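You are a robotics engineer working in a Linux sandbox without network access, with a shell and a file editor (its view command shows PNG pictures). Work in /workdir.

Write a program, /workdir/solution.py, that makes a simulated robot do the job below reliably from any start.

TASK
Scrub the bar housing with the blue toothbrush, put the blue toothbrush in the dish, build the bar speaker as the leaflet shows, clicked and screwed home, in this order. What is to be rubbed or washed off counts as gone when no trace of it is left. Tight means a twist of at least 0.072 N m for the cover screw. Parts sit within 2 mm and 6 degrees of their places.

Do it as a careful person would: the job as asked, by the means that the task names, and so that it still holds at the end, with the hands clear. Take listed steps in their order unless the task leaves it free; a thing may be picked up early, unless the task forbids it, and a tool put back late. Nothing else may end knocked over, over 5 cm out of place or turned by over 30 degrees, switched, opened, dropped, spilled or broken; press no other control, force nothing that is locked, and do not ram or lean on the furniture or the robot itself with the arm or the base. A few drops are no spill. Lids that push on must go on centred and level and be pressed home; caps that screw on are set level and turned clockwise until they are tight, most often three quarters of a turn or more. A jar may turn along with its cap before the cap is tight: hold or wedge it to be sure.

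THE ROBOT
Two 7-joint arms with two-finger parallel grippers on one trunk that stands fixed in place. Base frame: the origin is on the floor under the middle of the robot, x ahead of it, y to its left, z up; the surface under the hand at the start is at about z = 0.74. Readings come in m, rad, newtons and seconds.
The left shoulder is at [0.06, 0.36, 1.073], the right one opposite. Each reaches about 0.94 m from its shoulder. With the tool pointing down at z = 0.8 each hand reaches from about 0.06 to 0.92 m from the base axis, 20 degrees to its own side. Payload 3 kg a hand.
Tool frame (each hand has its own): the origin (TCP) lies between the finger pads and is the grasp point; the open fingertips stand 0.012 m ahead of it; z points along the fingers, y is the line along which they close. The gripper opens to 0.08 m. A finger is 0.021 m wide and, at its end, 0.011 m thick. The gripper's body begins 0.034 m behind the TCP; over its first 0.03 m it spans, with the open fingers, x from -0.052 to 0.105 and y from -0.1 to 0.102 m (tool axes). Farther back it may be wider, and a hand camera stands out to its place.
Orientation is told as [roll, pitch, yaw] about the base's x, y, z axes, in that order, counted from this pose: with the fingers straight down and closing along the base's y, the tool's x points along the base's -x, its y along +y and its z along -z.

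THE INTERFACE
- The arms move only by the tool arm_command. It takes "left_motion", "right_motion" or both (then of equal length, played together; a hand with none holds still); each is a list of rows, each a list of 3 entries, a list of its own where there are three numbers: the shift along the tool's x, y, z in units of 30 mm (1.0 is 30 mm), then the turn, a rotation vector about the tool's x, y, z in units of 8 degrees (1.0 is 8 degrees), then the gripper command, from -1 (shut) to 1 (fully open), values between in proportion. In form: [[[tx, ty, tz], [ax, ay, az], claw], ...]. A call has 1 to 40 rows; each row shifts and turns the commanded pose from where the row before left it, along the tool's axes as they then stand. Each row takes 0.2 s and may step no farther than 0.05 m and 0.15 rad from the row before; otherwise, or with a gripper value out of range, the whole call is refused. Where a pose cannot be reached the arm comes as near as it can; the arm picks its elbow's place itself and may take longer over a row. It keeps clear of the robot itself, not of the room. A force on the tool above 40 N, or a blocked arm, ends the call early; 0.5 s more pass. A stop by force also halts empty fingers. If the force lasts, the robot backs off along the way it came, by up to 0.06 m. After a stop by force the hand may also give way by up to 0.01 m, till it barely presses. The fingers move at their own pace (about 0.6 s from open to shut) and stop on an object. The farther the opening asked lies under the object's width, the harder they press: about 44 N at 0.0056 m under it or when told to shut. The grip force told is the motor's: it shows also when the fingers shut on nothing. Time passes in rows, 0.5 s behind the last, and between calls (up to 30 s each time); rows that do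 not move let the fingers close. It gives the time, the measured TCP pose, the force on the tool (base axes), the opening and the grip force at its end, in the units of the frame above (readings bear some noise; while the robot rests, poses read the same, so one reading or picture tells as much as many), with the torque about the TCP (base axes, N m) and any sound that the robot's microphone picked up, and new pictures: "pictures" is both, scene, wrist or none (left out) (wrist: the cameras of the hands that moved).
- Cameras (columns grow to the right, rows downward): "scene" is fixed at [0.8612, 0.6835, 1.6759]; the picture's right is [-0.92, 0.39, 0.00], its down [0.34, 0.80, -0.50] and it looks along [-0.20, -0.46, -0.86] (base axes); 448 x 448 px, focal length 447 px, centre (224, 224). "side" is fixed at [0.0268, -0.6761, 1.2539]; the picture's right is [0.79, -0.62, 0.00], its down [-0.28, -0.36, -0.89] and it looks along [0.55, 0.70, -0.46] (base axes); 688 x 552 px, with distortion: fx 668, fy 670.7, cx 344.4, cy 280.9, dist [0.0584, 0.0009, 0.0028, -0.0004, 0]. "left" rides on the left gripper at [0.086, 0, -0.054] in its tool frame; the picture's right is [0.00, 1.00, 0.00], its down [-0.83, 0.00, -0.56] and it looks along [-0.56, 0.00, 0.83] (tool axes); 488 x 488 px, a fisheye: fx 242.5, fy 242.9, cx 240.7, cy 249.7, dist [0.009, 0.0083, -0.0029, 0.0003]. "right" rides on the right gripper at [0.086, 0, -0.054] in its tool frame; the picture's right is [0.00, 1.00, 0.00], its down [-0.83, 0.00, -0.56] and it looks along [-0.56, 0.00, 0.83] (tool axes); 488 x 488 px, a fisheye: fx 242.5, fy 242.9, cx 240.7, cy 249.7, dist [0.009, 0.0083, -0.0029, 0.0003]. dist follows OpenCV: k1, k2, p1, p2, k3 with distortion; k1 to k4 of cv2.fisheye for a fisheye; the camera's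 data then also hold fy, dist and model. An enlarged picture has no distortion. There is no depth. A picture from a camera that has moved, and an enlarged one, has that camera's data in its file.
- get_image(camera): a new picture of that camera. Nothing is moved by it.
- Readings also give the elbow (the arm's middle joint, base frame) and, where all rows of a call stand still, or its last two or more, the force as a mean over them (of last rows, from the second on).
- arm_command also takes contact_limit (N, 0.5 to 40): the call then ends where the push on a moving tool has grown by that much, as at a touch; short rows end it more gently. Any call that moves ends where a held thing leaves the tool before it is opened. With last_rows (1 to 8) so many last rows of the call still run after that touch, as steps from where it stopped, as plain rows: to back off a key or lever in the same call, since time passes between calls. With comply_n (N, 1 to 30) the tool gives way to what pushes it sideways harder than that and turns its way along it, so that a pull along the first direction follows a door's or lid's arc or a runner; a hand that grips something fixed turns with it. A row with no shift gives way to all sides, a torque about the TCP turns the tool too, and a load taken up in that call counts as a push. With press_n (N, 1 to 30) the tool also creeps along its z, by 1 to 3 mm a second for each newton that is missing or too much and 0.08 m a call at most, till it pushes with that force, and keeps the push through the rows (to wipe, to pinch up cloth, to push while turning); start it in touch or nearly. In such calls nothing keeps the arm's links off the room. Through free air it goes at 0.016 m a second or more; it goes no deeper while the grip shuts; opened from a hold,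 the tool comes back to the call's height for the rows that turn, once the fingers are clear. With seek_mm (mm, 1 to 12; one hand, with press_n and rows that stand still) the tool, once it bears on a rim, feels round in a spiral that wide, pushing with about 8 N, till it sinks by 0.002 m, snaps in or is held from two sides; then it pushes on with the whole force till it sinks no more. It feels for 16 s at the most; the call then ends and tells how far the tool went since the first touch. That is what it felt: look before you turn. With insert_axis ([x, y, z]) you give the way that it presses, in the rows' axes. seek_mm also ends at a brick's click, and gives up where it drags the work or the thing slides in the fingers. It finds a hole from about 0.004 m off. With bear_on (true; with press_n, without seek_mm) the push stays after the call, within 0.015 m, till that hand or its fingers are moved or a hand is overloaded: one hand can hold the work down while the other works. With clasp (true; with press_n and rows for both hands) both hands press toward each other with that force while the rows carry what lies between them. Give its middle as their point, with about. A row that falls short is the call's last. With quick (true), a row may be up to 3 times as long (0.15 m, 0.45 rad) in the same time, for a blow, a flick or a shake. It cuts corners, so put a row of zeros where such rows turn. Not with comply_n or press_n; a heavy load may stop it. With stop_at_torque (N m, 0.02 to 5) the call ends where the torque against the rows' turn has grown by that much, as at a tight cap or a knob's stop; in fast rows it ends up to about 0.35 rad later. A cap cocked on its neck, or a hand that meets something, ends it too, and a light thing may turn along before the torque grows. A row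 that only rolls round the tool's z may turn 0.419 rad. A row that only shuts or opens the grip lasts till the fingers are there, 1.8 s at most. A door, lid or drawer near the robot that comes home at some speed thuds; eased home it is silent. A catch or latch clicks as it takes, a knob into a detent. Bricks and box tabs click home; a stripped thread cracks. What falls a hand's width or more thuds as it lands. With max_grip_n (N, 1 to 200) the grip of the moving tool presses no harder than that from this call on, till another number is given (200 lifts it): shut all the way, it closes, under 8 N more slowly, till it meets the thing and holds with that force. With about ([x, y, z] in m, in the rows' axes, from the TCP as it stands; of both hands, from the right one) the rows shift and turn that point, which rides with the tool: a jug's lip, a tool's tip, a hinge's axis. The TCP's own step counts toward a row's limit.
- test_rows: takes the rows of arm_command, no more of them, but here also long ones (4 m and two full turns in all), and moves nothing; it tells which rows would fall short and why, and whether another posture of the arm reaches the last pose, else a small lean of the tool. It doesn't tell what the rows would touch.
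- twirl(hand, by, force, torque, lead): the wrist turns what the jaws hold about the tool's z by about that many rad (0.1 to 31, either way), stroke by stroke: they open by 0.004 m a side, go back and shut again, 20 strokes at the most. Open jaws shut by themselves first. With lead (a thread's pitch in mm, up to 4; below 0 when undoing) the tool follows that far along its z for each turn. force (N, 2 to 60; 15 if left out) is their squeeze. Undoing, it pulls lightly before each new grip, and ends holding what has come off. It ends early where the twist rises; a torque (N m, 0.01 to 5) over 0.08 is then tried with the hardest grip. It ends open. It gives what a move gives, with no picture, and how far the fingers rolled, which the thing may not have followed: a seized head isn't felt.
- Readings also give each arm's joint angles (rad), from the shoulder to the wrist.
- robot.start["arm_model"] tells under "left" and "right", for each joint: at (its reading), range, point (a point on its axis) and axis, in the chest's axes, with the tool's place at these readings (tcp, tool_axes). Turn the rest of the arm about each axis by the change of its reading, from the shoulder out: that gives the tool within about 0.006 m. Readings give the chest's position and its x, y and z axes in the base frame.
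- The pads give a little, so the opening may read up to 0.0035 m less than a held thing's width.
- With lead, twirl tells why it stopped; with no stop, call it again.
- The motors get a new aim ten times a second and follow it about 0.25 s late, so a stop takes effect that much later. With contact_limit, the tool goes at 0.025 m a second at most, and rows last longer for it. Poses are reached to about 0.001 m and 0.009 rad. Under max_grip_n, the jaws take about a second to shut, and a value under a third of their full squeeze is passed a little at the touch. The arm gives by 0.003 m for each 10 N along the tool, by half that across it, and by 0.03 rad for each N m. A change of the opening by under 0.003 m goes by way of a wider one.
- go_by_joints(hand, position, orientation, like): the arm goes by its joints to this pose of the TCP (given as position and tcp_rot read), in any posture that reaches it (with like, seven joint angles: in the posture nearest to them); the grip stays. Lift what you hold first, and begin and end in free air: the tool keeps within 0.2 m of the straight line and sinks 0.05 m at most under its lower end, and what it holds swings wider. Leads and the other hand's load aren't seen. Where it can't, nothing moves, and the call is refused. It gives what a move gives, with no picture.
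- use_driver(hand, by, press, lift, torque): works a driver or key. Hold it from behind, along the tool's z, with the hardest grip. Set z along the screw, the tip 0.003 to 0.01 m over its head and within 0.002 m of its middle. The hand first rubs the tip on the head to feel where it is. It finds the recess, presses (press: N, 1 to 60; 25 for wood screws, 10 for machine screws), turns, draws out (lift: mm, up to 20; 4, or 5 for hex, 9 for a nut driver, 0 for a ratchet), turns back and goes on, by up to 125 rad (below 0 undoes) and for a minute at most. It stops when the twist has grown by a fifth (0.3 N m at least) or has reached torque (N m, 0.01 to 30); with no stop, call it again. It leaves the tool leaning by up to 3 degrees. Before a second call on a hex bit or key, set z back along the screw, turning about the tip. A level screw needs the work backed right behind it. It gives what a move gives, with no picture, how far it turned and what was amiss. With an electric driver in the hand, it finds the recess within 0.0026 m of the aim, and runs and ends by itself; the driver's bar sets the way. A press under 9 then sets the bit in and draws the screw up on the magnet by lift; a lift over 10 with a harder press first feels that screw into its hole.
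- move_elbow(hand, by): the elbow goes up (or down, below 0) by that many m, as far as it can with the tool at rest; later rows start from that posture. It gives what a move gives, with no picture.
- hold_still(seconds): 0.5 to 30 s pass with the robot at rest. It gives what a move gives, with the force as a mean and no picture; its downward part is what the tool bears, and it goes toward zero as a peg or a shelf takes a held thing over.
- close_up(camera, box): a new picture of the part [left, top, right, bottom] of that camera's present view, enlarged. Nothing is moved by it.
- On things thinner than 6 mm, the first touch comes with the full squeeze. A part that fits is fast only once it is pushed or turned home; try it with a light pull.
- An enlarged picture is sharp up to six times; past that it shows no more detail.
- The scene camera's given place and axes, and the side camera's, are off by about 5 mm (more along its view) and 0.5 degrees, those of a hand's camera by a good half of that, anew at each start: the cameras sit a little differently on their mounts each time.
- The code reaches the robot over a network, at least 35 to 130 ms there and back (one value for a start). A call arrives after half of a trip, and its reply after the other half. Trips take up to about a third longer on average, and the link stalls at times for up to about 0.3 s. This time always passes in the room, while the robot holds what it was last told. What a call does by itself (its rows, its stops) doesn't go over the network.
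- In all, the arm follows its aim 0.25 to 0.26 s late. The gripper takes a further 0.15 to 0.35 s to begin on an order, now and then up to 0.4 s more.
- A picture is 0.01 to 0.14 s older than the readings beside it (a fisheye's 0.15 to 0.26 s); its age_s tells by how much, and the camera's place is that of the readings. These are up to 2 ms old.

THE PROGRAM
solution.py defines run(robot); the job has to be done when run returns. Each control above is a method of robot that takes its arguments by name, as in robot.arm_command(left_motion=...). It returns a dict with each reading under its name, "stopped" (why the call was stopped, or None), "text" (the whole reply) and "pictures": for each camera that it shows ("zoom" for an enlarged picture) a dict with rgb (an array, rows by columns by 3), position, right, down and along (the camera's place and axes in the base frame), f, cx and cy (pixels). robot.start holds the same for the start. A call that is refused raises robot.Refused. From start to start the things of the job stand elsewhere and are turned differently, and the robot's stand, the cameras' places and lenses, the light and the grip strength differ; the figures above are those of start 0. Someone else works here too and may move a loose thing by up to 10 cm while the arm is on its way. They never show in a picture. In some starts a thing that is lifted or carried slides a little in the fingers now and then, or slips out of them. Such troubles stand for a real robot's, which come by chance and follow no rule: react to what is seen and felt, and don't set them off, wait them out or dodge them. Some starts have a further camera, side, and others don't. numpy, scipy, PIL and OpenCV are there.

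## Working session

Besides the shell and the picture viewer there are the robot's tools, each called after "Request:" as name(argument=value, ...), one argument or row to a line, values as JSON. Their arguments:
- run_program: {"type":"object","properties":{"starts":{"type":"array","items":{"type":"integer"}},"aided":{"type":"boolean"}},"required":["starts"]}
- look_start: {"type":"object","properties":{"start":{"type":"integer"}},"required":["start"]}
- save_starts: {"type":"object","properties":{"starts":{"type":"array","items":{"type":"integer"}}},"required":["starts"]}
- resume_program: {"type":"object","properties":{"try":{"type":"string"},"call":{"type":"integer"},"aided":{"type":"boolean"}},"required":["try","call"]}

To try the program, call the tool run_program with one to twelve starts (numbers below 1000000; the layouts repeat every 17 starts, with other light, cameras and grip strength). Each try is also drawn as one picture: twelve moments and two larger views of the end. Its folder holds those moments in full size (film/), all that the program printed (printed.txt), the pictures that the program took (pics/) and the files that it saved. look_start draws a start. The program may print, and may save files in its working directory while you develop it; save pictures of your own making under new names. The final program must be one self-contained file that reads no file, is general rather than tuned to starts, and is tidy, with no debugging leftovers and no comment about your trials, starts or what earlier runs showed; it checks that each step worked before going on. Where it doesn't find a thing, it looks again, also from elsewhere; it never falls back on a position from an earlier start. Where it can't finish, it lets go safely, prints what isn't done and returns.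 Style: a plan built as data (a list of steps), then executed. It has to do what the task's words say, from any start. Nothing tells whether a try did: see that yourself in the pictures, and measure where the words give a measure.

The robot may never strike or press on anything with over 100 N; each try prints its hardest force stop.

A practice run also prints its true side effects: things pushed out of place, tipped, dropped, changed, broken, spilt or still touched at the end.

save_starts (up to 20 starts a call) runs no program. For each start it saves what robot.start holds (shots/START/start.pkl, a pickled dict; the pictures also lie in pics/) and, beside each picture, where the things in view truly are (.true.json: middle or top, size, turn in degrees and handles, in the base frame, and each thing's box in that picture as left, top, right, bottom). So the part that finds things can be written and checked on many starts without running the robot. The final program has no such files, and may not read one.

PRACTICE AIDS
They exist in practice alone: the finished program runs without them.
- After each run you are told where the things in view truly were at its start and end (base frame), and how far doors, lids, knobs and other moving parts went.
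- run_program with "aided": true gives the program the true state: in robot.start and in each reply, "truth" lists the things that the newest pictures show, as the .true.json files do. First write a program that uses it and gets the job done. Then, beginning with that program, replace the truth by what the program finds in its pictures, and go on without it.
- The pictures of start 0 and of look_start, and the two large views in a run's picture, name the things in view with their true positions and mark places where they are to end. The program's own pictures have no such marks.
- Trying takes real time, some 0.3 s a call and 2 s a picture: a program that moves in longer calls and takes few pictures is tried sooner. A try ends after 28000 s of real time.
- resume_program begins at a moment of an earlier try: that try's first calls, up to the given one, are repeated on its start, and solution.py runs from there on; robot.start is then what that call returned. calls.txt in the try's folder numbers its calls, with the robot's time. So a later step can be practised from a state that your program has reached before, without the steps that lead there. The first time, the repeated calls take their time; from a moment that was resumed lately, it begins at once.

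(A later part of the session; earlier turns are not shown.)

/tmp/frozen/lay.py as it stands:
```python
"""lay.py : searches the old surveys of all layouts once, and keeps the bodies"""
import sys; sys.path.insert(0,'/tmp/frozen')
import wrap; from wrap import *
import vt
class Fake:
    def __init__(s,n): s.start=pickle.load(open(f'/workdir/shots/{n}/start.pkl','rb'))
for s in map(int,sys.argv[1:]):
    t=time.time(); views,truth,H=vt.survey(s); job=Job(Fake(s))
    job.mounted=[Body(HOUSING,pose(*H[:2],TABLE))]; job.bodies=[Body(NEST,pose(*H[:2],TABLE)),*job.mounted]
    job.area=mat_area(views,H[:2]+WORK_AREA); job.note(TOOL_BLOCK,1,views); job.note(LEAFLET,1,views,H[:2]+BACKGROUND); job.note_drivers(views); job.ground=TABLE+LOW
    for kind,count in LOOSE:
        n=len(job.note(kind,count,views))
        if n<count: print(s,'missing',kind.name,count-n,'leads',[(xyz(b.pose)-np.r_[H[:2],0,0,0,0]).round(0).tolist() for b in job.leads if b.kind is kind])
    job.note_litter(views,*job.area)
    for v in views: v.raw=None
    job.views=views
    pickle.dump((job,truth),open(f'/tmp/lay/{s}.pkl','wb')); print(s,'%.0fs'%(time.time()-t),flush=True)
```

```bash
cd /workdir; cat src/5_arms.py src/6_plans.py
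```

```text
# ---------------------------------------------------------------------------------------------------------------------
# The arms

DOWN = pose(pitch=180)
UPPER_ARM, FOREARM, REACH = 327, 392.5, 712
FLANGE, WRIST = 207, 88  # from the TCP back along the tool, and from there across to the wrist


class Setback(Exception):
    """Something went otherwise than planned; the step may be tried again."""


def box_skin(low, high, spacing):
    axes = [np.linspace(a, b, int(np.ceil((b - a) / spacing)) + 1) for a, b in zip(low, high)]
    points = np.stack(np.meshgrid(*axes), -1).reshape(-1, 3)
    return points[((points == low) | (points == high)).any(1)]


FINGER_SKIN = np.vstack([box_skin((-9, 0, -4), (9, 11.5, 12), 2.3), box_skin((-10.5, 0, -34), (10.5, 25, -4), 3.5)])
HAND_SKIN = np.vstack([box_skin((-22, -103, -112), (22, 103, -34), 12), box_skin((-51, -16, -80), (-27, 16, -42), 12),
                       box_skin((75, -18, -84), (111, 18, -47), 12), box_skin((22, -10, -100), (80, 10, -65), 20),
                       box_skin((10, -75, -160), (75, -10, -115), 22),
                       *(circle(44, z) for z in range(-210, -100, 25))])
HAND_CORNERS = np.vstack([box_skin((-22, -103, -112), (22, 103, -34), 300), box_skin((75, -18, -84), (111, 18, -47), 300)])
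FOREARM_BALL = np.vstack([circle(58, 0), circle(50, -29), circle(29, -50)[::2], [(0, 0, -58)]])


def fingers(opening):
    finger = FINGER_SKIN + (0, opening / 2, 0)
    return np.vstack([finger, finger * (1, -1, 1)])


class Arm:
    """One arm with its camera. `load` is the body that it holds, and `hold` that body's pose in the tool's frame."""

    def __init__(self, robot, name):
        start = robot.start
        chest = frame(1000 * np.array(start["chest position"]), np.transpose(start["chest axes"]))
        self.robot, self.name, self.reading = robot, name, start
        self.shoulder = carried(chest, 1000 * np.array(start["arm_model"][name]["point"][0]))
        self.side = np.sign(self.shoulder[1])
        self.lens = {key: start["pictures"][name][key] for key in ("f", "cx", "cy")}
        self.eye = Eye(MOUNT, mat_tint(start["pictures"][name]["rgb"]))
        self.claw, self.load, self.hold = 1.0, None, None
        self.width = None  # of the load, between the pads
        self.origin = None  # the tool's pose where the load was taken
        self.clicked = False  # whether the load was heard to snap in, and not to pop out again
        self.aim = self.tool  # the pose that the arm is told to hold; it follows in steps of 1 mm and half a degree

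    def read(self, what):
        return np.array(self.reading[f"{self.name}_{what}"])

    @property
    def tool(self):
        return frame(1000 * self.read("position"), Rotation.from_euler("xyz", self.read("tcp_rot")).as_matrix()) @ DOWN

    @property
    def opening(self):
        return 1000 * float(self.read("opening"))

    @property
    def yaw(self):
        return np.degrees(np.arctan2(-self.tool[0, 1], self.tool[1, 1]))

    def posture(self, tools):
        """For each tool pose, with the elbow up: the wrist, the elbow, and the last joint's turn from its middle."""
        along = tools[..., :3, 2]
        flange, elbow = tools[..., :3, 3] - FLANGE * along, self.shoulder
        for _ in range(3):
            outward = unit(np.cross(along, np.cross(flange - elbow, along)))
            wrist = flange - WRIST * outward
            span, ahead = norm(wrist - self.shoulder, axis=-1, keepdims=True), unit(wrist - self.shoulder)
            foot = np.clip((span ** 2 + UPPER_ARM ** 2 - FOREARM ** 2) / (2 * span), -UPPER_ARM, UPPER_ARM)
            elbow = self.shoulder + foot * ahead + np.sqrt(UPPER_ARM ** 2 - foot ** 2) * unit(UP - ahead * ahead[..., 2:])
        twist = np.degrees(np.arctan2(*(-(outward * tools[..., :3, axis]).sum(-1) for axis in (1, 0))))
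        return wrist, elbow, (twist + 45 * self.side + 180) % 360 - 180

    def strain(self, tools):
        """What each tool pose costs in reach and in the last joint's turn; infinite where the arm cannot take it."""
        wrist, _, twist = self.posture(tools)
        spare = REACH - norm(wrist - self.shoulder, axis=-1)
        cost = np.maximum(25 - spare, 0) / 8 + np.maximum(np.abs(twist) - 130, 0) / 10
        return np.where((spare > 0) & (np.abs(twist) < 154), cost, np.inf)

    def bulk(self, tools):
        """Points on the hand's body, the camera, the wrist and the forearm, for each tool pose."""
        wrist, elbow, _ = self.posture(tools)
        centres = wrist[..., None, :] + (elbow - wrist)[..., None, :] * np.linspace(0, 0.6, 7)[:, None]
        forearm = (centres[..., None, :] + FOREARM_BALL).reshape(tools.shape[:-2] + (-1, 3))
        return np.concatenate([carried(tools, HAND_SKIN), forearm], axis=-2)

    def tips(self, tools):
        """Points on the fingers and on what they hold, for each tool pose."""
        held = [carried(self.hold, np.vstack([self.load.shape.skin[0], self.load.shape.corners]))] if self.load else []
        return carried(tools, np.vstack([fingers(self.opening), *held]))

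    def room(self, relief, tools, margin):
        """How far the arm and its load could go down from each tool pose, with that margin to the sides."""
        return np.minimum(relief.headroom(self.tips(tools), margin), relief.headroom(self.bulk(tools), margin))

    def way_to(self, goal):
        """Closely spaced poses from here to the goal; the hand turns the way round that its last joint allows."""
        ends = np.array([self.aim, goal])
        swings = np.array([Rotation.align_vectors([end[:3, 2]], [-UP])[0].as_rotvec(degrees=True) for end in ends])
        level = Rotation.from_rotvec(-swings, degrees=True).as_matrix() @ ends[:, :3, :3]
        yaws, twists = np.degrees(np.arctan2(-level[:, 0, 1], level[:, 1, 1])), self.posture(ends)[2]
        yaws[1] -= 360 * np.round((np.diff(yaws) - np.diff(twists))[0] / 360)
        stops = np.c_[ends[:, :3, 3], swings, yaws]
        count = int(np.abs(np.diff(stops, axis=0) / (33, 33, 33, 6, 6, 6, 8)).max()) + 2
        return np.array([nudged(pose(yaw=stop[6]) @ DOWN, stop[:6]) for stop in np.linspace(*stops, count)])

    def call(self, control, **arguments):
        try:
            self.reading = getattr(self.robot, control)(**arguments)
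        except self.robot.Refused as refusal:
            raise Setback(f"the robot refused: {refusal}") from refusal
        for sound in re.findall("snap|pop", " ".join(re.findall("^heard: .*", self.reading["text"], re.MULTILINE))):
            self.clicked = sound == "snap"
        if self.load:
            kind, self.load.pose = self.load.kind, self.tool @ self.hold
            if self.opening < self.width / 3 or "left the" in (self.reading["stopped"] or ""):
                self.open(self.width + 2)
                raise Setback(f"the {kind.name} slipped out of the fingers")

    def command(self, rows, **options):
        """Play rows of shifts and turns in the tool's axes; returns whether a touch ended them."""
        rows = [[list(np.divide(row[:3], 30)), list(np.divide(row[3:], 8)), self.claw] for row in rows]
        for first in range(0, len(rows), 40):
            self.call("arm_command", **{f"{self.name}_motion": rows[first:first + 40]}, **options)
            stopped = self.reading["stopped"] or ""
            if "as much as was asked" in stopped or (stopped and "seek_mm" in options):
                return True
            if stopped or "out of reach" in self.reading["text"]:
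                raise Setback(f"the {self.name} arm did not get through: {stopped or 'out of reach'}")
        return False

    def follow(self, poses, step=45, rest=0, **options):
        """Go through the poses in straight lines, then wait for `rest` rows; returns whether a touch came first."""
        rows, poses = [], [self.aim, *poses]
        for here, there in zip(poses, poses[1:]):
            change = change_between(here, there)
            count = int(max(norm(change[:3]) / step, norm(change[3:]) / 8.3)) + 1
            rows += [(change.reshape(2, 3) @ axes).ravel() / count
                     for axes in nudged(here, np.outer(np.arange(count) / count, change))[:, :3, :3]]
        try:
            touched = self.command(rows + [np.zeros(6)] * rest, **options)
        finally:
            self.aim = self.tool
        miss = change_between(poses[-1], self.tool)
        if not touched and "press_n" not in options and norm(miss[3:]) < 0.8:
            trust = 0.5 if norm(poses[-1][:3, 3] - poses[0][:3, 3]) < 30 and norm(miss[:3]) < 2.5 else 0.85
            self.aim = frame(trust * miss[:3]) @ poses[-1]
        return touched

    @property
    def sagging(self):
        """Whether the upper arm has rolled so far that the elbow leaves its place on top."""
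        return abs(self.read("joint angles")[2]) > 0.45

    def straighten(self):
        """Bring the elbow back on top; the tool needs some free air around it."""
        like = self.read("joint angles")
        like[:3] = (like[0] + like[2] + np.pi) % (2 * np.pi) - np.pi, like[1] * np.cos(like[2]), 0
        with suppress(self.robot.Refused):
            self.reading = self.robot.go_by_joints(hand=self.name, position=list(self.read("position")),
                                                   orientation=list(self.read("tcp_rot")), like=list(like))
        self.aim = self.tool

    def rise(self, height):
        self.follow([raised(self.aim, height)])

    def feel_down(self, goal, step=2, limit=3):
        """Go slowly to the goal; returns whether a touch came first."""
        return self.follow([goal], step, contact_limit=limit)

    def line_up(self, goal, point):
        """Go over the goal at the present height; returns the goal, shifted so that this point of the tool's frame
        gets to its place although the hand is turned a little otherwise than it is told."""
        self.follow([raised(goal, self.aim[2, 3] - goal[2, 3])], rest=1)
        return frame((goal - self.tool)[:3, :3] @ point) @ goal

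    def press(self, force, poses=(), step=7, rest=8, **options):
        """Push straight down with the force, while going through the poses."""
        self.follow(poses, step, rest, press_n=force, insert_axis=list(-self.tool[2, :3]), **options)

    def ease(self):
        """Take back a push that lasts."""
        self.call("hold_still", seconds=0.5)
        force = self.read("force")
        if norm(force) > 2.5:
            self.follow([frame(force * (0.15, 0.15, 0.35)) @ self.aim])
            self.aim = self.tool

    def open(self, width):
        self.claw, self.load = min(width / 40 - 1, 1), None
        self.command([np.zeros(6)])

    def shut(self, force):
        self.claw = -1
        self.command([np.zeros(6)], max_grip_n=force)
        self.call("hold_still", seconds=0.5)

    def picture(self, point, size):
        """An enlarged picture, about `size` across, around the point."""
        self.call("hold_still", seconds=1.0)
        local = carried(inv(self.tool @ self.eye.mount), point)
        pixel = self.lens["f"] * np.arctan2(norm(local[:2]), local[2]) * unit(local[:2])
        half = int(np.clip(self.lens["f"] * np.arctan(size / 2 / norm(local)), 40, 150))
        u, v = np.clip(pixel + (self.lens["cx"], self.lens["cy"]), half + 1, 486 - half).astype(int).tolist()
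        picture = self.robot.close_up(camera=self.name, box=[u - half, v - half, u + half, v + half])["pictures"]["zoom"]
        axes = np.transpose([picture[axis] for axis in ("right", "down", "along")]) @ MOUNT[:3, :3].T
        return View(picture, self.eye, frame(self.tool[:3, 3], Rotation.from_matrix(axes).as_matrix()), self.opening)
# ---------------------------------------------------------------------------------------------------------------------
# Choosing where to look from and how to take hold

BENCH = Grid((150, -850), (1250, 850), 2)
FINGER_ROOM = dict(sides=[(0.5, 7), (1.5, 3), (3, 0)], least=0, enough=2.5)
BULK_ROOM = dict(sides=[(7, 6), (12, 2), (20, 0)], least=3, enough=10)
GAPS = [(5, 0), (2.5, 1.5)]  # between an open finger and the thing, and what so little costs


def tightness(relief, points, sides, least, enough):
    """The cost of the room beside and below each set of points; infinite where there is less than the least below."""
    rooms = np.array([relief.headroom(points, side) for side, _ in sides])
    costs = 4 * (np.maximum(enough - rooms, 0) / (enough - least)) ** 2 + [[cost] for _, cost in sides]
    return np.where(rooms > least, costs, np.inf).min(0)


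def slant(tools):
    return angle_between(tools[..., :3, 2], -UP)


class Site:
    """A place for the hand to work at. `litter` tells the heights of whatever else may lie there."""

    def __init__(self, bodies, point, litter):
        self.bench, self.close, self.litter = Relief(bodies, BENCH), Relief(bodies, around(point, 120, 0.5)), litter

    def admits(self, tools, opening):
        """A quick test of tool poses, by the corners of the hand and of the fingertips."""
        tips = [(x, y * (opening / 2 + out), 12) for x in (-9, 9) for y in SIGNS for out in (0, 11.5)]
        return (self.bench.headroom(carried(tools, HAND_CORNERS), 7) > BULK_ROOM["least"]) & \
            (self.close.headroom(carried(tools, tips), 0.5) > FINGER_ROOM["least"])

    def cost(self, arm, tools, opening):
        tips, bulk = carried(tools, fingers(opening)), arm.bulk(tools)
        cluttered = (self.litter.headroom(tips) < 0) | (self.litter.headroom(bulk, 6) < 0)
        return tightness(self.close, tips, **FINGER_ROOM) + tightness(self.bench, bulk, **BULK_ROOM) + 6 * cluttered


@dataclass
class Goals:
    """Poses of which any will do for a thing, with what each costs."""
    poses: np.ndarray
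    costs: np.ndarray

    def ease(self, arm, grips, twists):
        """The tool poses for each grip and goal, and their costs in open space."""
        tools = self.poses @ grips[..., None, :, :]
        turning = np.abs(arm.posture(tools)[2] - twists[..., None]) / 200
        return tools, self.costs + arm.strain(tools) + slant(tools) / 12 + turning

    def best(self, arm, grip, twist, opening, site):
        """The cost and the pose of the goal that is easiest with this grip."""
        tools, costs = self.ease(arm, grip, np.array(twist))
        within = np.isfinite(costs) & site.admits(tools, opening)
        costs[~within] = np.inf
        if within.any():
            costs[within] += site.cost(arm, tools[within], opening)
        return costs.min(), self.poses[costs.argmin()]


@dataclass
class Grasp:
    """The tool's pose in the thing's frame before and after the fingers shut, and the opening for coming down."""
    grip: Grip = None
    before: np.ndarray = None
    after: np.ndarray = None
    opening: float = 0
    cost: float = 45


@cache
def grip_poses(grip, sideways, roll, skew):
    """The tool's poses for the grip, rolled and skewed so far about the pads' touch: before and after the fingers
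    shut, and their costs. With `sideways` they include those that come from the thing's side."""
    tilts = grip.tilts + (60, -60, 75, -75, 90, -90) * sideways
    choices = np.array([(*top, *rest) for top, *rest in product(grip.tops, grip.yaws, tilts, grip.bites,
                                                                (0, 3.5, -3.5, 6.5, -6.5))])
    tops, (yaws, tilts, bites, offsets) = choices[:, :3], choices[:, 3:].T
    touches, turns, pads = np.tile(np.eye(4), (3, len(choices), 1, 1))
    turns[:, :3, :3] = Rotation.from_euler("ZY", np.c_[yaws, tilts + 180], degrees=True).as_matrix()
    touches[:, :3, 3], pads[:, :3, 3] = tops - np.outer(bites / 2, UP), np.c_[offsets, 0 * bites, bites / 2 - 12]
    costs = 4 * (1 - bites / grip.bites[0]) + (offsets / 4) ** 2 + norm(tops - grip.tops[0], axis=1) / 20
    return *(touches @ pose(yaw=yaw) @ turns @ pose(roll=roll) @ pads for yaw in (skew, 0)), costs


def best_grasp(arm, body, site, goals, goal_site, shunned=()):
    """The cheapest grasp with which the arm can take the body and bring it to one of the goals, or None."""
    best, bar = Grasp(), Grasp.cost  # the bar counts on part of the tightness at the goal that the best grasp has
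    ways = [(7 * rank + 0.7 * abs(roll) + 0.3 * abs(skew), grip, roll, skew)
            for rank, grip in enumerate(body.kind.grips) for roll in (0, 5, -5, 10, -10, 15, -15)
            for skew in (grip.skews if body.pose[2, 2] > 0.9 else [0])]
    for least, grip, roll, skew in sorted(ways, key=lambda way: way[0]):
        if least >= bar:
            break
        befores, afters, costs = grip_poses(grip, len(body.kind.rests) > 1, roll, skew)
        span = (grip.width + 26 * np.sin(np.radians(abs(skew)))) / np.cos(np.radians(skew))
        tools = body.pose @ befores
        twists = arm.posture(tools)[2]
        costs = least + costs + arm.strain(tools) + slant(tools) / 12 + np.abs(twists) / 200
        costs += 5 * np.any([norm(tools[:, :3, :3] - tool[:3, :3], axis=(1, 2)) < 0.4 for tool in shunned], axis=0)
        near = (costs < bar) & np.any([site.admits(tools, span + 2 * gap) for gap, _ in GAPS], axis=0)
        bounds = np.full(len(costs), np.inf)  # the costs in open space
        bounds[near] = costs[near] + goals.ease(arm, afters[near], twists[near])[1].min(-1)
        for picks in np.array_split(np.argsort(bounds), len(bounds) // 30 + 1):
            picks = picks[bounds[picks] < bar]
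            if not len(picks):
                break
            rooms = np.array([site.cost(arm, tools[picks], span + 2 * gap) + cost for gap, cost in GAPS])
            for pick, room, which in zip(picks, rooms.min(0), rooms.argmin(0)):
                if bounds[pick] + room < bar:
                    cost = costs[pick] + room + goals.best(arm, afters[pick], twists[pick], grip.width, goal_site)[0]
                    if cost < best.cost:
                        best = Grasp(grip, befores[pick], afters[pick], span + 2 * GAPS[which][0], cost)
                        bar = 0.4 * cost + 0.6 * (bounds[pick] + room)
    return best if best.grip else None


def vantage(arm, point, distance, yaw, lean, relief, bodies):
    """A tool pose from which the camera sees the point, about from that distance and yaw, and leaning so far."""
    sights = (8,) if arm.load else (24, 8)  # between the fingers' direction and the line of sight
    choices = np.array(list(product(range(0, 360, 15), (0, 15, 30), (0, 40, 90, 160), sights)))
    tools = np.array([frame(point) @ pose(pitch=-lean - more, yaw=yaw + turn) @ pose(z=distance + back, pitch=sight)
                      @ DOWN @ frame(-MOUNT[:3, 3]) for turn, more, back, sight in choices])
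    costs = np.abs((choices[:, 0] + 180) % 360 - 180) / 70 + choices[:, 1:] @ (0.15, 0.02, -0.02)
    costs += 2 * arm.strain(tools)
    best, least = None, np.inf
    for k in np.argsort(costs):
        if costs[k] >= least:
            break
        if arm.room(relief, tools[k], 20) > 15:
            marks = circle(6, 4) + point
            hidden = np.any([body.hides(marks, carried(tools[k], MOUNT[:3, 3])) for body in bodies] or [[0]], axis=0)
            if costs[k] + 12 * hidden.mean() < least:
                best, least = tools[k], costs[k] + 12 * hidden.mean()
    if best is None:
        raise Setback(f"the {arm.name} hand finds no place to look from")
    return best


def arched(heights):
    """The lowest arch that stays above these heights."""
    steps = np.arange(len(heights))
    return np.max([np.interp(steps, ends, heights[list(ends)], -np.inf, -np.inf) for ends in combinations(steps, 2)], 0)
```

```bash
cd /workdir; cat src/4_vision.py
```

```text
# ---------------------------------------------------------------------------------------------------------------------
# Seeing

def sample(image, pixels):
    """The image's values at these pixels."""
    rows = pixels.reshape(-1, pixels.shape[-2], 2).astype(np.float32)
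    values = cv2.remap(image, rows, None, cv2.INTER_LINEAR, borderMode=cv2.BORDER_REPLICATE)
    return values.reshape(pixels.shape[:-1] + image.shape[2:])


def blurred(image, sigma):
    return cv2.GaussianBlur(image, (0, 0), sigma)


def tints(rgb):
    """Red and blue against green, and brightness, as logarithms."""
    red, green, blue = np.moveaxis(np.log(rgb + 8), -1, 0)
    return np.stack([red - green, blue - green, (red + green + blue) / 3], -1)


def likeness(tint, colour):
    """How well tints, told against the mat's, suit a colour: from 0 to 1."""
    low, high = np.array(COLOURS[colour], np.float32).T
    beyond = np.maximum(np.maximum(low - tint, tint - high), 0) / np.float32([0.035, 0.035, 0.15])
    return np.exp(-(beyond ** 2).sum(-1))


def mat_tint(rgb):
    """The tint of the bluish mat that fills much of this picture."""
    tint = tints(blurred(rgb.astype(np.float32), 1.5))[::3, ::3].reshape(-1, 3)
    tint = tint[tint[:, 2] > np.quantile(tint[:, 2], 0.3)]
    bluish = tint[:, 1] - tint[:, 0]
    middle = np.median(tint[bluish > np.quantile(bluish, 0.75)], 0)
    for _ in range(5):
        middle = np.median(tint[norm(tint[:, :2] - middle[:2], axis=1) < 0.05], 0)
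    return middle


@dataclass
class Eye:
    """A hand's camera: where it sits on the tool, and the tint that the table's mat has in its pictures."""
    mount: np.ndarray
    mat: np.ndarray = None


class View:
    """An enlarged picture, with the pose and the opening of the hand that took it."""

    def __init__(self, picture, eye, tool, opening):
        self.eye, self.tool, self.hand = eye, tool, hand_bodies(tool, opening)
        self.rgb = picture["rgb"].astype(np.float32)
        self.focal, self.centre = picture["f"], np.array([picture["cx"], picture["cy"]]) - 0.5
        self.size = np.array(self.rgb.shape[1::-1])
        self.maps = {}

    @property
    def camera(self):
        return self.tool @ self.eye.mount

    def project(self, points):
        """The pixels of the points, and the picture's scale there in pixels per mm."""
        local = carried(inv(self.camera), points)
        scale = self.focal / np.maximum(local[..., 2], 1)
        return local[..., :2] * scale[..., None] + self.centre, scale

    def shows(self, points, others=()):
        """Which points are in the picture, not hidden by the hand or by the other bodies."""
        pixels = self.project(points)[0]
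        seen = ((pixels > 3) & (pixels < self.size - 4)).all(1)
        for body in [*self.hand, *others]:
            if seen.any():
                seen[seen] = ~body.hides(points[seen], self.camera[:3, 3])
        return seen

    @cached_property
    def tint(self):
        return tints(blurred(self.rgb, 1.0)) - self.eye.mat

    @cached_property
    def slopes(self):
        """Per pixel: the squared colour gradient, in units of a faint edge, as a vector of twice its angle."""
        smooth = blurred(self.rgb, 1.1)
        across, down = np.gradient(smooth, axis=1), np.gradient(smooth, axis=0)
        slopes = np.stack([(across ** 2 - down ** 2).sum(2), 2 * (across * down).sum(2)], -1)
        slopes /= blurred(smooth.mean(2), 2)[..., None] + 30
        return slopes / (12 * np.quantile(norm(slopes, axis=2), 0.35) + 0.03)

    def edge_map(self, sigma):
        sigma = round(max(sigma, 1))
        if sigma not in self.maps:
            size = norm(self.slopes, axis=2, keepdims=True)
            self.maps[sigma] = blurred(self.slopes / (size + 2 * np.sqrt(size) + 1e-6), sigma) * max(sigma / 2, 1)
        return self.maps[sigma]

    def colour_map(self, colour):
        if colour not in self.maps:
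            self.maps[colour] = likeness(self.tint, colour)
        return self.maps[colour]

    def outline(self, body, others, spacing=5):
        """The body's edge samples that this view shows: points, directions, and lengths in pixels."""
        points, directions, left, right, lengths, crease, lot = body.shape.edges
        to_eye = carried(inv(body.pose), self.camera[:3, 3]) - points
        front, back = (to_eye * left).sum(1) > 0, (to_eye * right).sum(1) > 0
        placed = carried(body.pose, points)
        pixels, scale = self.project(placed)
        lengths = lengths * scale * norm(np.cross(unit(to_eye), directions), axis=1)
        kept = np.flatnonzero(((front != back) | (front & crease)) & (lot < lengths / spacing))
        kept = kept[self.shows(placed[kept], [body, *others])]
        return points[kept], directions[kept], np.maximum(lengths[kept], spacing)

    def crossings(self, points, directions):
        """Pixels and scale of edge samples, and the direction across the edge in the picture."""
        pixels, scale = self.project(points)
        along = unit(self.project(points + 0.1 * directions)[0] - pixels)
        return pixels, scale, along[:, ::-1] * (1, -1)

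    def nearest_edges(self, pixels, across, window):
        """The offset of the likeliest edge across each sample, in pixels, and its strength from 0 to 1."""
        steps = np.arange(-np.ceil(2.5 * window) - 1, np.ceil(2.5 * window) + 2)
        slopes = sample(self.slopes, pixels[:, None] + across[:, None] * steps[:, None])
        profile = np.sqrt(np.maximum((slopes * doubled(across)[:, None]).sum(-1), 0))
        before, here, after = profile[:, :-2], profile[:, 1:-1], profile[:, 2:]
        strength = here ** 2 / (here ** 2 + here + 1) * ((here >= before) & (here >= after))
        offsets = steps[1:-1] + (after - before) / np.maximum(4 * here - 2 * before - 2 * after, 1e-6)
        best = np.arange(len(pixels)), (strength * np.exp(-(steps[1:-1] / window) ** 2 / 2)).argmax(1)
        return np.where(strength[best] > 0, offsets[best], 0), strength[best]

    def colour_match(self, body, poses, others):
        """Per pose, the summed likeness of the skin samples that this view shows; and how many those are."""
        points, normals, owner = body.shape.skin
        placed = carried(body.pose, points)
        facing = (unit(self.camera[:3, 3] - placed) * (normals @ body.pose[:3, :3].T)).sum(1)
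        kept = np.flatnonzero(facing > np.maximum(2 * lots(len(points), 4)[:, 3], 0.2))
        kept = kept[self.shows(placed[kept], [body, *others])]
        colours = np.array([solid.colour or "" for solid in body.shape.solids])[owner[kept]]
        total = np.zeros(len(poses))
        for colour in set(colours) - {""}:
            pixels = self.project(carried(poses, points[kept[colours == colour]]))[0]
            total += sample(self.colour_map(colour), pixels).sum(1)
        return total, (colours != "").sum()


def doubled(directions):
    x, y = directions.T
    return np.c_[x * x - y * y, 2 * x * y]


@dataclass
class Guess:
    """Where a body may be: near its pose, shifted along and turned about the axes of `pivot` by about `spread`."""
    body: Body
    spread: tuple
    pivot: np.ndarray = None
    odds: float = 1.0  # below 1 for an unusual way to lie
    floor: float = 0.0  # no corner can be lower

    def __post_init__(self):
        self.spread = np.array(self.spread, float)
        if self.pivot is None:
            self.pivot = frame(self.body.middle)

    def poses(self, changes):
        return self.pivot @ nudged(np.eye(4), changes) @ inv(self.pivot) @ self.body.pose


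@dataclass(eq=False)
class Fit:
    """A measured body; `edges` and `colour` tell from 0 to 1 how well the pictures bear it out."""
    body: Body
    edges: float = 0.0
    colour: float = 0.0
    seen: float = 0.0
    odds: float = 1.0

    @property
    def quality(self):
        return self.edges * (0.3 + 0.7 * self.colour) * self.odds

    @property
    def good(self):
        return self.seen > 60 and self.quality > self.body.kind.least


def scan(guess, views, others, centre=np.zeros(6), share=2.0, count=500):
    """Try many changes within that share of the guess's spread; returns the best score and change, and their step."""
    travel = share * guess.spread * np.r_[1, 1, 1, [np.radians(guess.body.shape.radius)] * 3]
    step = 0.6 * max(np.prod(1 + 1.5 * travel) / count, 1) ** (1 / max((travel > 1).sum(), 1))
    changes = centre + ((lots(count, 6) + 0.5) % 1 * 2 - 1) * share * guess.spread
    poses = guess.poses(changes)
    body = replace(guess.body, pose=poses[0])
    edges, colours, lengths, skin = np.zeros(count), np.zeros(count), 1e-6, 1e-6
    for view in views:
        scale = min(view.project(body.middle)[1], 15)
        points, directions, weights = view.outline(body, others, np.clip(body.shape.radius * scale / 10, 4, 20))
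        if len(points):
            across = view.crossings(carried(body.pose, points), directions @ body.pose[:3, :3].T)[2]
            found = sample(view.edge_map(step * scale), view.project(carried(poses, points))[0])
            edges, lengths = edges + (found * doubled(across)).sum(-1) @ weights, lengths + weights.sum()
            total, samples = view.colour_match(body, poses, others)
            colours, skin = colours + total, skin + samples
    scores = edges / lengths + 0.5 * colours / skin
    return scores.max(), changes[scores.argmax()], step


def refine(guess, views, others, change=np.zeros(6), window=1.0, eye=None):
    """Draw the body's edges onto the pictures' edges. With `eye`, that camera's mount is corrected as well."""
    spreads = np.r_[guess.spread, MOUNT_SPREAD if eye else np.zeros(6)] + 1e-4
    state, mount = np.r_[change, np.zeros(6)], eye and eye.mount
    for step, share in enumerate([1, 1, 0.7, 0.5, 0.35, 0.25, 0.25]):
        body = replace(guess.body, pose=guess.poses(state[:6]))
        if step in (0, 3):
            outlines = [(view, *view.outline(body, others)) for view in views]
        rows = [edge_equations(view, body, guess.pivot, *outline, window * share)
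                for view, *outline in outlines if len(outline[0])]
        if not rows:
            return Fit(body)
        jacobian, misses, strengths, lengths, blurs = map(np.concatenate, zip(*rows))
        delta = np.zeros(12)
        for _ in range(4):
            left = misses - jacobian @ delta
            weights = strengths * lengths / 40 / blurs ** 2 / (1 + (left / np.maximum(blurs, window * share / 2)) ** 2)
            delta = np.linalg.solve((jacobian.T * weights) @ jacobian + np.diag(spreads ** -2),
                                    (jacobian.T * weights) @ misses - state / spreads ** 2)
        state = state + delta
        if eye:
            eye.mount = mount @ nudged(np.eye(4), state[6:])
    body = replace(guess.body, pose=guess.poses(state[:6]))
    support = strengths * np.exp(-((misses - jacobian @ delta) / blurs) ** 2 / 8)
    totals, samples = zip(*[view.colour_match(body, body.pose[None], others) for view in views])
    return Fit(body, support @ lengths / lengths.sum(), (sum(totals)[0] + 2) / (sum(samples) + 3), lengths.sum())


def edge_equations(view, body, pivot, points, directions, lengths, window):
    """How far each edge sample misses its edge, in mm, and how changes of the body and the camera alter that."""
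    points = carried(body.pose, points)
    pixels, scale, across = view.crossings(points, directions @ body.pose[:3, :3].T)
    offsets, strengths = view.nearest_edges(pixels, across, max(window * np.median(scale), 1.2))
    camera = view.camera
    pull = np.c_[across, -((pixels - view.centre) * across).sum(1) / view.focal] @ camera[:3, :3].T
    columns = []
    for about, sign in ((pivot, 1), (camera, -1)):
        local = sign * pull @ about[:3, :3]
        columns += [local, np.radians(np.cross(carried(inv(about), points), local))]
    return np.hstack(columns), offsets / scale, strengths, lengths, np.hypot(0.5 / scale, 0.15)


def measure(guesses, views, others, tries=3):
    """The best fit among the likeliest of some guesses, each narrowed down from coarse to fine."""
    fits = [Fit(guesses[0].body)]
    scans = [(scan(guess, views, others), guess) for guess in guesses]
    scans.sort(key=lambda entry: -entry[0][0] * entry[1].odds)
    for (_, change, step), guess in scans[:tries]:
        for share in (1, 0.5, 0.25, 0.12):
            if step > 1.2:
                _, change, step = scan(guess, views, others, change, share)
        fit = refine(guess, views, others, change, 1.5 * step)
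        sunk = max(guess.floor - fit.body.corners[:, 2].min(), 0)
        fits.append(replace(fit, odds=guess.odds / (1 + (sunk / 2) ** 2)))
    return max(fits, key=lambda fit: fit.quality)


def fit_mount(body, views, others):
    """Measure a body on the table, and with it where the camera of the views sits; returns the fit and the mount."""
    eye, equations, results = views[0].eye, [], []
    eye.mount = MOUNT
    for view in views:
        point = carried(view.camera, (0, 0, 180))
        seen = measure([Guess(body, (3.5, 3.5, 4, 0, 0, 0.7), frame(point))], [view], others).body
        equations.append(np.c_[-view.camera[:3, :3], np.eye(3)[:, :2], np.radians(np.cross(UP, point - body.middle)),
                               carried(seen.pose @ inv(body.pose), point) - point])
    for system in map(np.vstack, combinations(equations, len(views) - 1)):
        *shift, x, y, yaw = np.linalg.lstsq(system[:, :-1], system[:, -1], rcond=None)[0]
        eye.mount, fit = MOUNT @ frame(shift), Fit(replace(body, pose=nudged(body.pose, (x, y, 0, 0, 0, yaw))))
        for window in (2, 1):
            fit = refine(Guess(fit.body, (3, 3, 0, 0, 0, 1)), views, others, window=window, eye=eye)
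        results.append((fit, eye.mount))
    return max(results, key=lambda result: result[0].edges)


def mosaic(views, colours, grid, height, others, floor=TABLE):
    """How well each cell at this height suits each colour in the views that see it best; and which cells are seen.
    A cell counts as unseen where the hand or one of the other bodies is on its line of sight to the floor."""
    coarse = Grid(grid.low, grid.low + np.subtract(grid.size, 1) * grid.cell, max(grid.cell, 5)).places(height)
    sums, total = {colour: np.zeros(grid.size, np.float32) for colour in colours}, np.zeros(grid.size, np.float32)
    stretch = np.diag([grid.cell / max(grid.cell, 5)] * 2 + [1])
    for view in views:
        eye = view.camera[:3, 3]
        points = eye + (coarse - eye) * (eye[2] - floor - 1) / (eye[2] - height)
        clear = cv2.erode(view.shows(points.reshape(-1, 3)).reshape(coarse.shape[:2]).astype(np.uint8), None) > 0
        clear[clear] = view.shows(points[clear], others)
        if not clear.any():
            continue
        weights = clear * unit(eye - points)[..., 2] ** 6 * view.project(points)[1] ** 2
        lens = np.array([[view.focal, 0, view.centre[0]], [0, view.focal, view.centre[1]], [0, 0, 1]])
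        plane = np.array([[0, grid.cell, grid.low[0]], [grid.cell, 0, grid.low[1]], [0, 0, height], [0, 0, 1]])
        weights = warped(weights.astype(np.float32), stretch, grid)
        weights *= warped(np.ones(view.rgb.shape[:2], np.float32), lens @ inv(view.camera)[:3] @ plane, grid) > 0.99
        total += weights
        for colour in colours:
            sums[colour] += weights * warped(view.colour_map(colour), lens @ inv(view.camera)[:3] @ plane, grid)
    return {colour: sums[colour] / (total + 1e-6) for colour in colours}, total > 1e-4


def warped(image, to_image, grid):
    return cv2.warpPerspective(image, to_image, grid.size[::-1], flags=cv2.INTER_LINEAR | cv2.WARP_INVERSE_MAP)


def resting(kind, rest):
    """The pose in which the kind lies so on z = 0, with its middle over the origin."""
    turned = Body(kind, rest)
    return frame(-np.r_[turned.middle[:2], turned.corners[:, 2].min()]) @ rest


def spins(kind, rest):
    """Whether the kind, lying so, is the same at any yaw."""
    return kind.turns == 24 and abs(rest[2, 2]) > 0.99


def sightings(kind, views, area, others, floor, count):
    """The places at which the colours suit the kind as seen from above, best first, as (score, x, y, yaw, rest)."""
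    size = kind.shape.radius
    grid = Grid(area[0] - size - 8, area[1] + size + 8, max(1.0, size / 30))
    within = ((grid.places()[..., :2] > area[0]) & (grid.places()[..., :2] < area[1])).all(-1)
    relief = Relief(others, grid)
    taken = (relief.under(grid.places(), 2.5) > floor + 1.2) | (relief.heights < floor - 3)
    tall = [body for body in others if body.corners[:, 2].max() > floor + 10]
    found = []
    for rest in kind.rests:
        span = (-kind.swing, kind.swing) if kind.swing else (0, 180 if kind.turns == 2 else 360)
        yaws = [0] if spins(kind, rest) else np.arange(*span, np.clip(700 / size, 3, 30))
        patch = around((0, 0), grid.cell * np.ceil((size + 6) / grid.cell + 2), grid.cell)
        tops = [Relief([Body(kind, pose(yaw=yaw) @ resting(kind, rest))], patch, 0) for yaw in yaws]
        for top in tops:
            top.colours[top.heights > 80] = ""
        colours, counts = np.unique(tops[0].colours[tops[0].colours != ""], return_counts=True)
        key = colours[counts.argmax()]
        height = floor + 0.8 * tops[0].heights[tops[0].colours == key].mean()
        maps, seen = mosaic(views, colours, grid, height, tall, floor)
        blobs = cv2.connectedComponents(((maps[key] > 0.5) | ~seen).astype(np.uint8))[1]
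        too_big = (np.bincount(blobs.ravel())[blobs] > 5 * counts.sum()) & (blobs > 0) & (size < 60)
        maps, scores = {colour: maps[colour] * ~taken * np.float32(1 - 0.5 * too_big) for colour in colours}, []
        for top in tops:
            inside = (top.heights > 0).astype(np.uint8)
            ring = cv2.dilate(inside, patch.disc(4 + 2 * grid.cell)) - cv2.dilate(inside, patch.disc(grid.cell))
            kernels = {colour: (top.colours == colour) / counts.sum() for colour in colours}
            kernels[key] = kernels[key] - 0.8 * ring / ring.sum()
            scores.append(sum(cv2.filter2D(maps[colour], -1, kernels[colour].astype(np.float32)) for colour in colours))
        best, which = np.max(scores, 0) * within, np.argmax(scores, 0)
        for _ in range(count):
            cell = np.unravel_index(best.argmax(), best.shape)
            if best[cell] < 0.1:
                break
            found.append((best[cell], *(grid.low + np.array(cell) * grid.cell), yaws[which[cell]], rest))
            cv2.circle(best, cell[::-1], int(0.7 * size / grid.cell), 0, -1)
    found.sort(key=lambda entry: -entry[0])
    return [entry for k, entry in enumerate(found)
            if all(norm(np.subtract(entry[1:3], better[1:3])) > 0.3 * size for better in found[:k])]


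def ways_to_lie(body, floor, loose, turn):
    """Guesses for a body whose place from above is about known: flat on the floor, or raised and leaning."""
    kind, guesses = body.kind, []
    rest = min(kind.rests, key=lambda rest: angle_between(rest[2, :3], body.pose[2, :3]))
    odds = 1.0 if rest is kind.rests[0] else 0.9
    turn = 0 if spins(kind, rest) else turn
    for level, play, tilt, chance in [(0, 0.1, 0.1, 1), (9, 3, 0.7, 0.93), (2, 2, 9, 0.88)][:3 if kind.grips else 1]:
        start = levelled(body.pose, rest[2, :3]) if tilt < 5 else body.pose
        start = frame(np.r_[body.middle[:2] - Body(kind, start).middle[:2],
                            floor + level - Body(kind, start).corners[:, 2].min()]) @ start
        guesses.append(Guess(Body(kind, start), (loose, loose, play, tilt, tilt, turn), None, odds * chance,
                             floor + (level > 5) * 5))
    return guesses


def other_rests(body, floor):
    """Guesses for all the ways in which a small body may lie at its place, if it has several."""
    kind = body.kind
    return [Guess(Body(kind, pose(*body.middle[:2], floor, yaw=yaw) @ resting(kind, rest)),
                  (1.5, 1.5, 0.1, 0.1, 0.1, 0) if spins(kind, rest) else (1.5, 1.5, 0.3, 1.5, 1.5, 9),
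                  odds=1.0 if rest is kind.rests[0] else 0.9)
            for rest in kind.rests if len(kind.rests) > 1 for yaw in ([0] if spins(kind, rest) else range(0, 360, 30))]


def levelled(start, axis):
    """The pose turned by the least that brings this axis of its own upright."""
    turn = Rotation.align_vectors([UP], [start[:3, :3] @ axis])[0]
    return frame(start[:3, 3], turn.as_matrix() @ start[:3, :3])


def best_views(views, body, others, count=3):
    """The views that show most of the body, and most clearly."""
    points = carried(body.pose, body.shape.skin[0][::10])
    worth = [view.shows(points, [other for other in others if other.middle[2] > body.middle[2] + 10]).mean() ** 2
             * view.project(body.middle)[1] for view in views]
    return [views[k] for k in np.argsort(worth)[::-1][:count] if worth[k] > 0.02 * max(worth)]


def search(kind, views, area, others, count=1, floors=(TABLE,)):
    """The fits of the kind in the views, best first; the search ends once `count` of them are beyond doubt."""
    fits, size = [], kind.shape.radius
    places = [(*place, floor) for floor in floors for place in sightings(kind, views, area, others, floor, count + 5)]
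    for score, x, y, yaw, rest, floor in sorted(places, key=lambda place: -place[0]):
        sure = [fit for fit in fits if fit.quality > kind.least + 0.15]
        if len(sure) >= count and all(norm(fit.body.middle[:2] - (x, y)) > size for fit in sure):
            continue
        flips = [0] if kind.turns == 2 or kind.swing or kind.lookalikes or spins(kind, rest) else [0, 180]
        starts = [Body(kind, pose(x, y, floor, yaw=yaw + flip) @ resting(kind, rest)) for flip in flips]
        loose = 1 + size / 40 + np.ptp(starts[0].corners[:, 2]) / 12
        guesses = [guess for start in starts for guess in ways_to_lie(start, floor, loose, np.clip(400 / size, 3, 12))]
        chosen = best_views(views, starts[0], others, 3 if size < 80 else 6)
        fit = measure(guesses + other_rests(starts[0], floor), chosen, others, tries=5)
        if kind.lookalikes:
            turned = [Guess(Body(kind, fit.body.pose @ pose(yaw=yaw)), (0.2, 0.2, 0.1, 0.1, 0.1, 6), odds=fit.odds)
                      for yaw in kind.lookalikes]
            fit = measure(turned, chosen, others, len(turned))
        fit.body.views, fit.odds = tuple(chosen), fit.odds * min(1, 0.5 + 0.7 * score)
        rivals = [other for other in fits if norm(other.body.middle - fit.body.middle) < max(size, 12)]
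        if fit.seen > 60 and all(fit.quality > other.quality for other in rivals):
            fits = [other for other in fits if other not in rivals] + [fit]
    return sorted(fits, key=lambda fit: -fit.quality)


def mat_area(views, area):
    """The corners of the level rectangle that the mat covers within the area."""
    grid = Grid(*area, 3)
    mat = cv2.morphologyEx((mosaic(views, ["mat"], grid, TABLE, [])[0]["mat"] > 0.8).astype(np.uint8),
                           cv2.MORPH_OPEN, grid.disc(9))
    cells = [np.flatnonzero(mat.sum(axis) > 0.2 * mat.sum(axis).max())[[0, -1]] for axis in (1, 0)]
    return grid.low + np.transpose(cells) * grid.cell + [[2], [-2]]
```

```bash
cd /workdir; cat dev/ed.py; cat dev/build.sh; cat dev/go; cat dev/plan.py; cat dev/lay.py; ls /tmp/lay | head -50; grep -n "use_driver" -A8 runs/050*/*/printed.txt 2>/dev/null | head -40; ls runs | tail -8
```

```text
def sub(f,a,b,n=1):
    import glob
    f=glob.glob('/workdir/src/%s*'%f)[0]; s=open(f).read(); assert s.count(a)==n,(f,a,s.count(a)); open(f,'w').write(s.replace(a,b))
#!/bin/bash
# joins the source parts into dev/main.py
cd /workdir/src; python3 - <<'P'
import glob
open('/workdir/dev/main.py','w').write('\n\n'.join(open(f).read() for f in sorted(glob.glob('[0-9]_*.py'))))
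P
#!/bin/bash
# go "wrap.run arguments": writes the dev stub ; go RUN STEP "more args": resume stub, prints try and call
bash /workdir/dev/build.sh
if [ $# -ge 2 ]; then d=$(ls -d /workdir/runs/$1*); f=$d/s$(printf %02d $2).pkl; a="state='$f',$3"
python3 -c "
import sys; sys.path.insert(0,'/workdir/dev'); import wrap,pickle; print('$(basename $d)','call',pickle.load(open('$f','rb'))[2])"
else a="$1"; python3 -c "import sys; sys.path.insert(0,'/workdir/dev'); import wrap"; fi
printf "import sys; sys.path.insert(0,'/workdir/dev')\nimport wrap\ndef run(robot): wrap.run(robot,$a)\n" > /workdir/solution.py
"""plan.py layouts: offline grasp planning for every part"""
import sys; sys.path.insert(0,'/workdir/dev')
import wrap; from wrap import *
def show(g): return 'none' if g is None else '%s open %.0f cost %.1f'%(xyz(raised(g.before@DOWN,TABLE)).round(0),g.opening,g.cost)
for s in map(int,sys.argv[1:]):
    job,truth=pickle.load(open(f'/tmp/lay/{s}.pkl','rb')); st=pickle.load(open(f'/workdir/shots/{s}/start.pkl','rb'))
    for a in (job.left,job.right): a.reading=st
    H=job.one(HOUSING); t0=time.time(); worst=0; job.one(BRUSH).pose=pose(*(H.pose[:2,3]+(245,159)),TABLE+9.5)
    def test(b,goals):
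        global worst
        t=time.time(); c=job.choose_grasp(b,goals,[]); t=time.time()-t
        rel=(xyz(b.pose)-np.r_[H.pose[:2,3],0,0,0,0]).round(0)
        if c is None or c[1].cost>float(os.environ.get('C',6)) or t>4:
            print(s,b.kind.name,rel,*([c[0].name,show(c[1]),'tool',xyz(b.pose@c[1].before@DOWN)[3:].round(0)] if c else ['NONE']),'%.1fs'%t,flush=True)
        if c is None:
            arm=job.arms_for(b.middle)[0]; spot=job.free_spot(arm)
            poses = np.array([frame(spot) @ pose(yaw=yaw) @ resting(b.kind, rest) for rest in b.kind.rests for yaw in range(0, 360, 15)]); poses = poses[poses[:, 0, 2] > -0.01]
            t=time.time(); c=job.choose_grasp(b,Goals(poses, angle_between(poses[:, :3, 2], UP) / 12),[]); print('    aside',spot[:2]-H.pose[:2,3],show(c and c[1]),'%.1fs'%(time.time()-t))
        return c
    try:
        b=job.one(BRUSH); c=test(b,Goals(job.brush_pose(0,-55,0)[None],np.zeros(1)))
        g=Seat(BRUSH, DISH, (0, 0, 4), leeway=IN_DISH).goals(job.one(DISH)); arm=c[0]
        cost,goal=g.best(arm,c[1].after,np.array(0.),12.5,Site(job.without(b),g.poses[0,:3,3],job.litter)); b.pose=goal
        if cost>8: print(s,'dish cost %.1f'%cost)
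    except Exception as e: print(s,'brush',repr(e))
    for name,act,*seat in PLAN[3:22]:
        if not seat: continue
        seat=seat[0]; bs=[x for x in job.without(*job.mounted) if x.kind is seat.kind]
        goals=seat.goals(job.one(seat.base))
        if bs: b=bs[0]; test(b,goals)
        else: b=Body(seat.kind,pose()); job.bodies.append(b); print(s,'no',seat.kind.name)
        b.pose=raised(goals.poses[0],-seat.drop); job.mounted.append(b)
    tool=job.one(ELECTRIC_DRIVER); c=test(tool,Goals(tool.pose[None],np.zeros(1)))
    if c:
      for b in job.mounted[-4:]:
        seat = Seat(ELECTRIC_DRIVER, SCREW, (0, 0, 13.8), leeway=[(lean @ pose(yaw=yaw), cost) for lean, cost in DRIVER_LEANS for yaw in range(0, 360, 45)])
        g=seat.goals(b); cost,goal=g.best(job.right,c[1].after,np.array(0.),41,Site(job.without(tool),g.poses[0,:3,3],job.litter))
        if cost>2: print(s,'driver at',b.pose[:2,3],'cost %.1f'%cost,xyz(goal)[3:])
    print(s,'done %.0fs'%(time.time()-t0),flush=True)
"""lay.py : searches the old surveys of all layouts once, and keeps the bodies"""
import sys; sys.path.insert(0,'/workdir/dev')
import wrap; from wrap import *
import vt
class Fake:
    def __init__(s,n): s.start=pickle.load(open(f'/workdir/shots/{n}/start.pkl','rb'))
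for s in map(int,sys.argv[1:]):
    t=time.time(); views,truth,H=vt.survey(s); job=Job(Fake(s))
    job.mounted=[Body(HOUSING,pose(*H[:2],TABLE))]; job.bodies=[Body(NEST,pose(*H[:2],TABLE)),*job.mounted]
    job.area=mat_area(views,H[:2]+WORK_AREA); job.note(TOOL_BLOCK,1,views); job.note(LEAFLET,1,views,H[:2]+BACKGROUND); job.note_drivers(views); job.ground=TABLE+LOW
    for kind,count in LOOSE:
        n=len(job.note(kind,count,views))
        if n<count: print(s,'missing',kind.name,count-n,'leads',[(xyz(b.pose)-np.r_[H[:2],0,0,0,0]).round(0).tolist() for b in job.leads if b.kind is kind])
    job.note_litter(views,*job.area)
    for v in views: v.raw=None
    job.views=views
    pickle.dump((job,truth),open(f'/tmp/lay/{s}.pkl','wb')); print(s,'%.0fs'%(time.time()-t),flush=True)
0.pkl
1.pkl
10.pkl
11.pkl
12.pkl
13.pkl
14.pkl
15.pkl
16.pkl
2.pkl
3.pkl
4.pkl
5.pkl
6.pkl
7.pkl
8.pkl
9.pkl
a.txt
b.txt
log.txt
048_start18
049_start18
050_start17
050_start24
050_start27
051_start24
051_start41
051_start58
```

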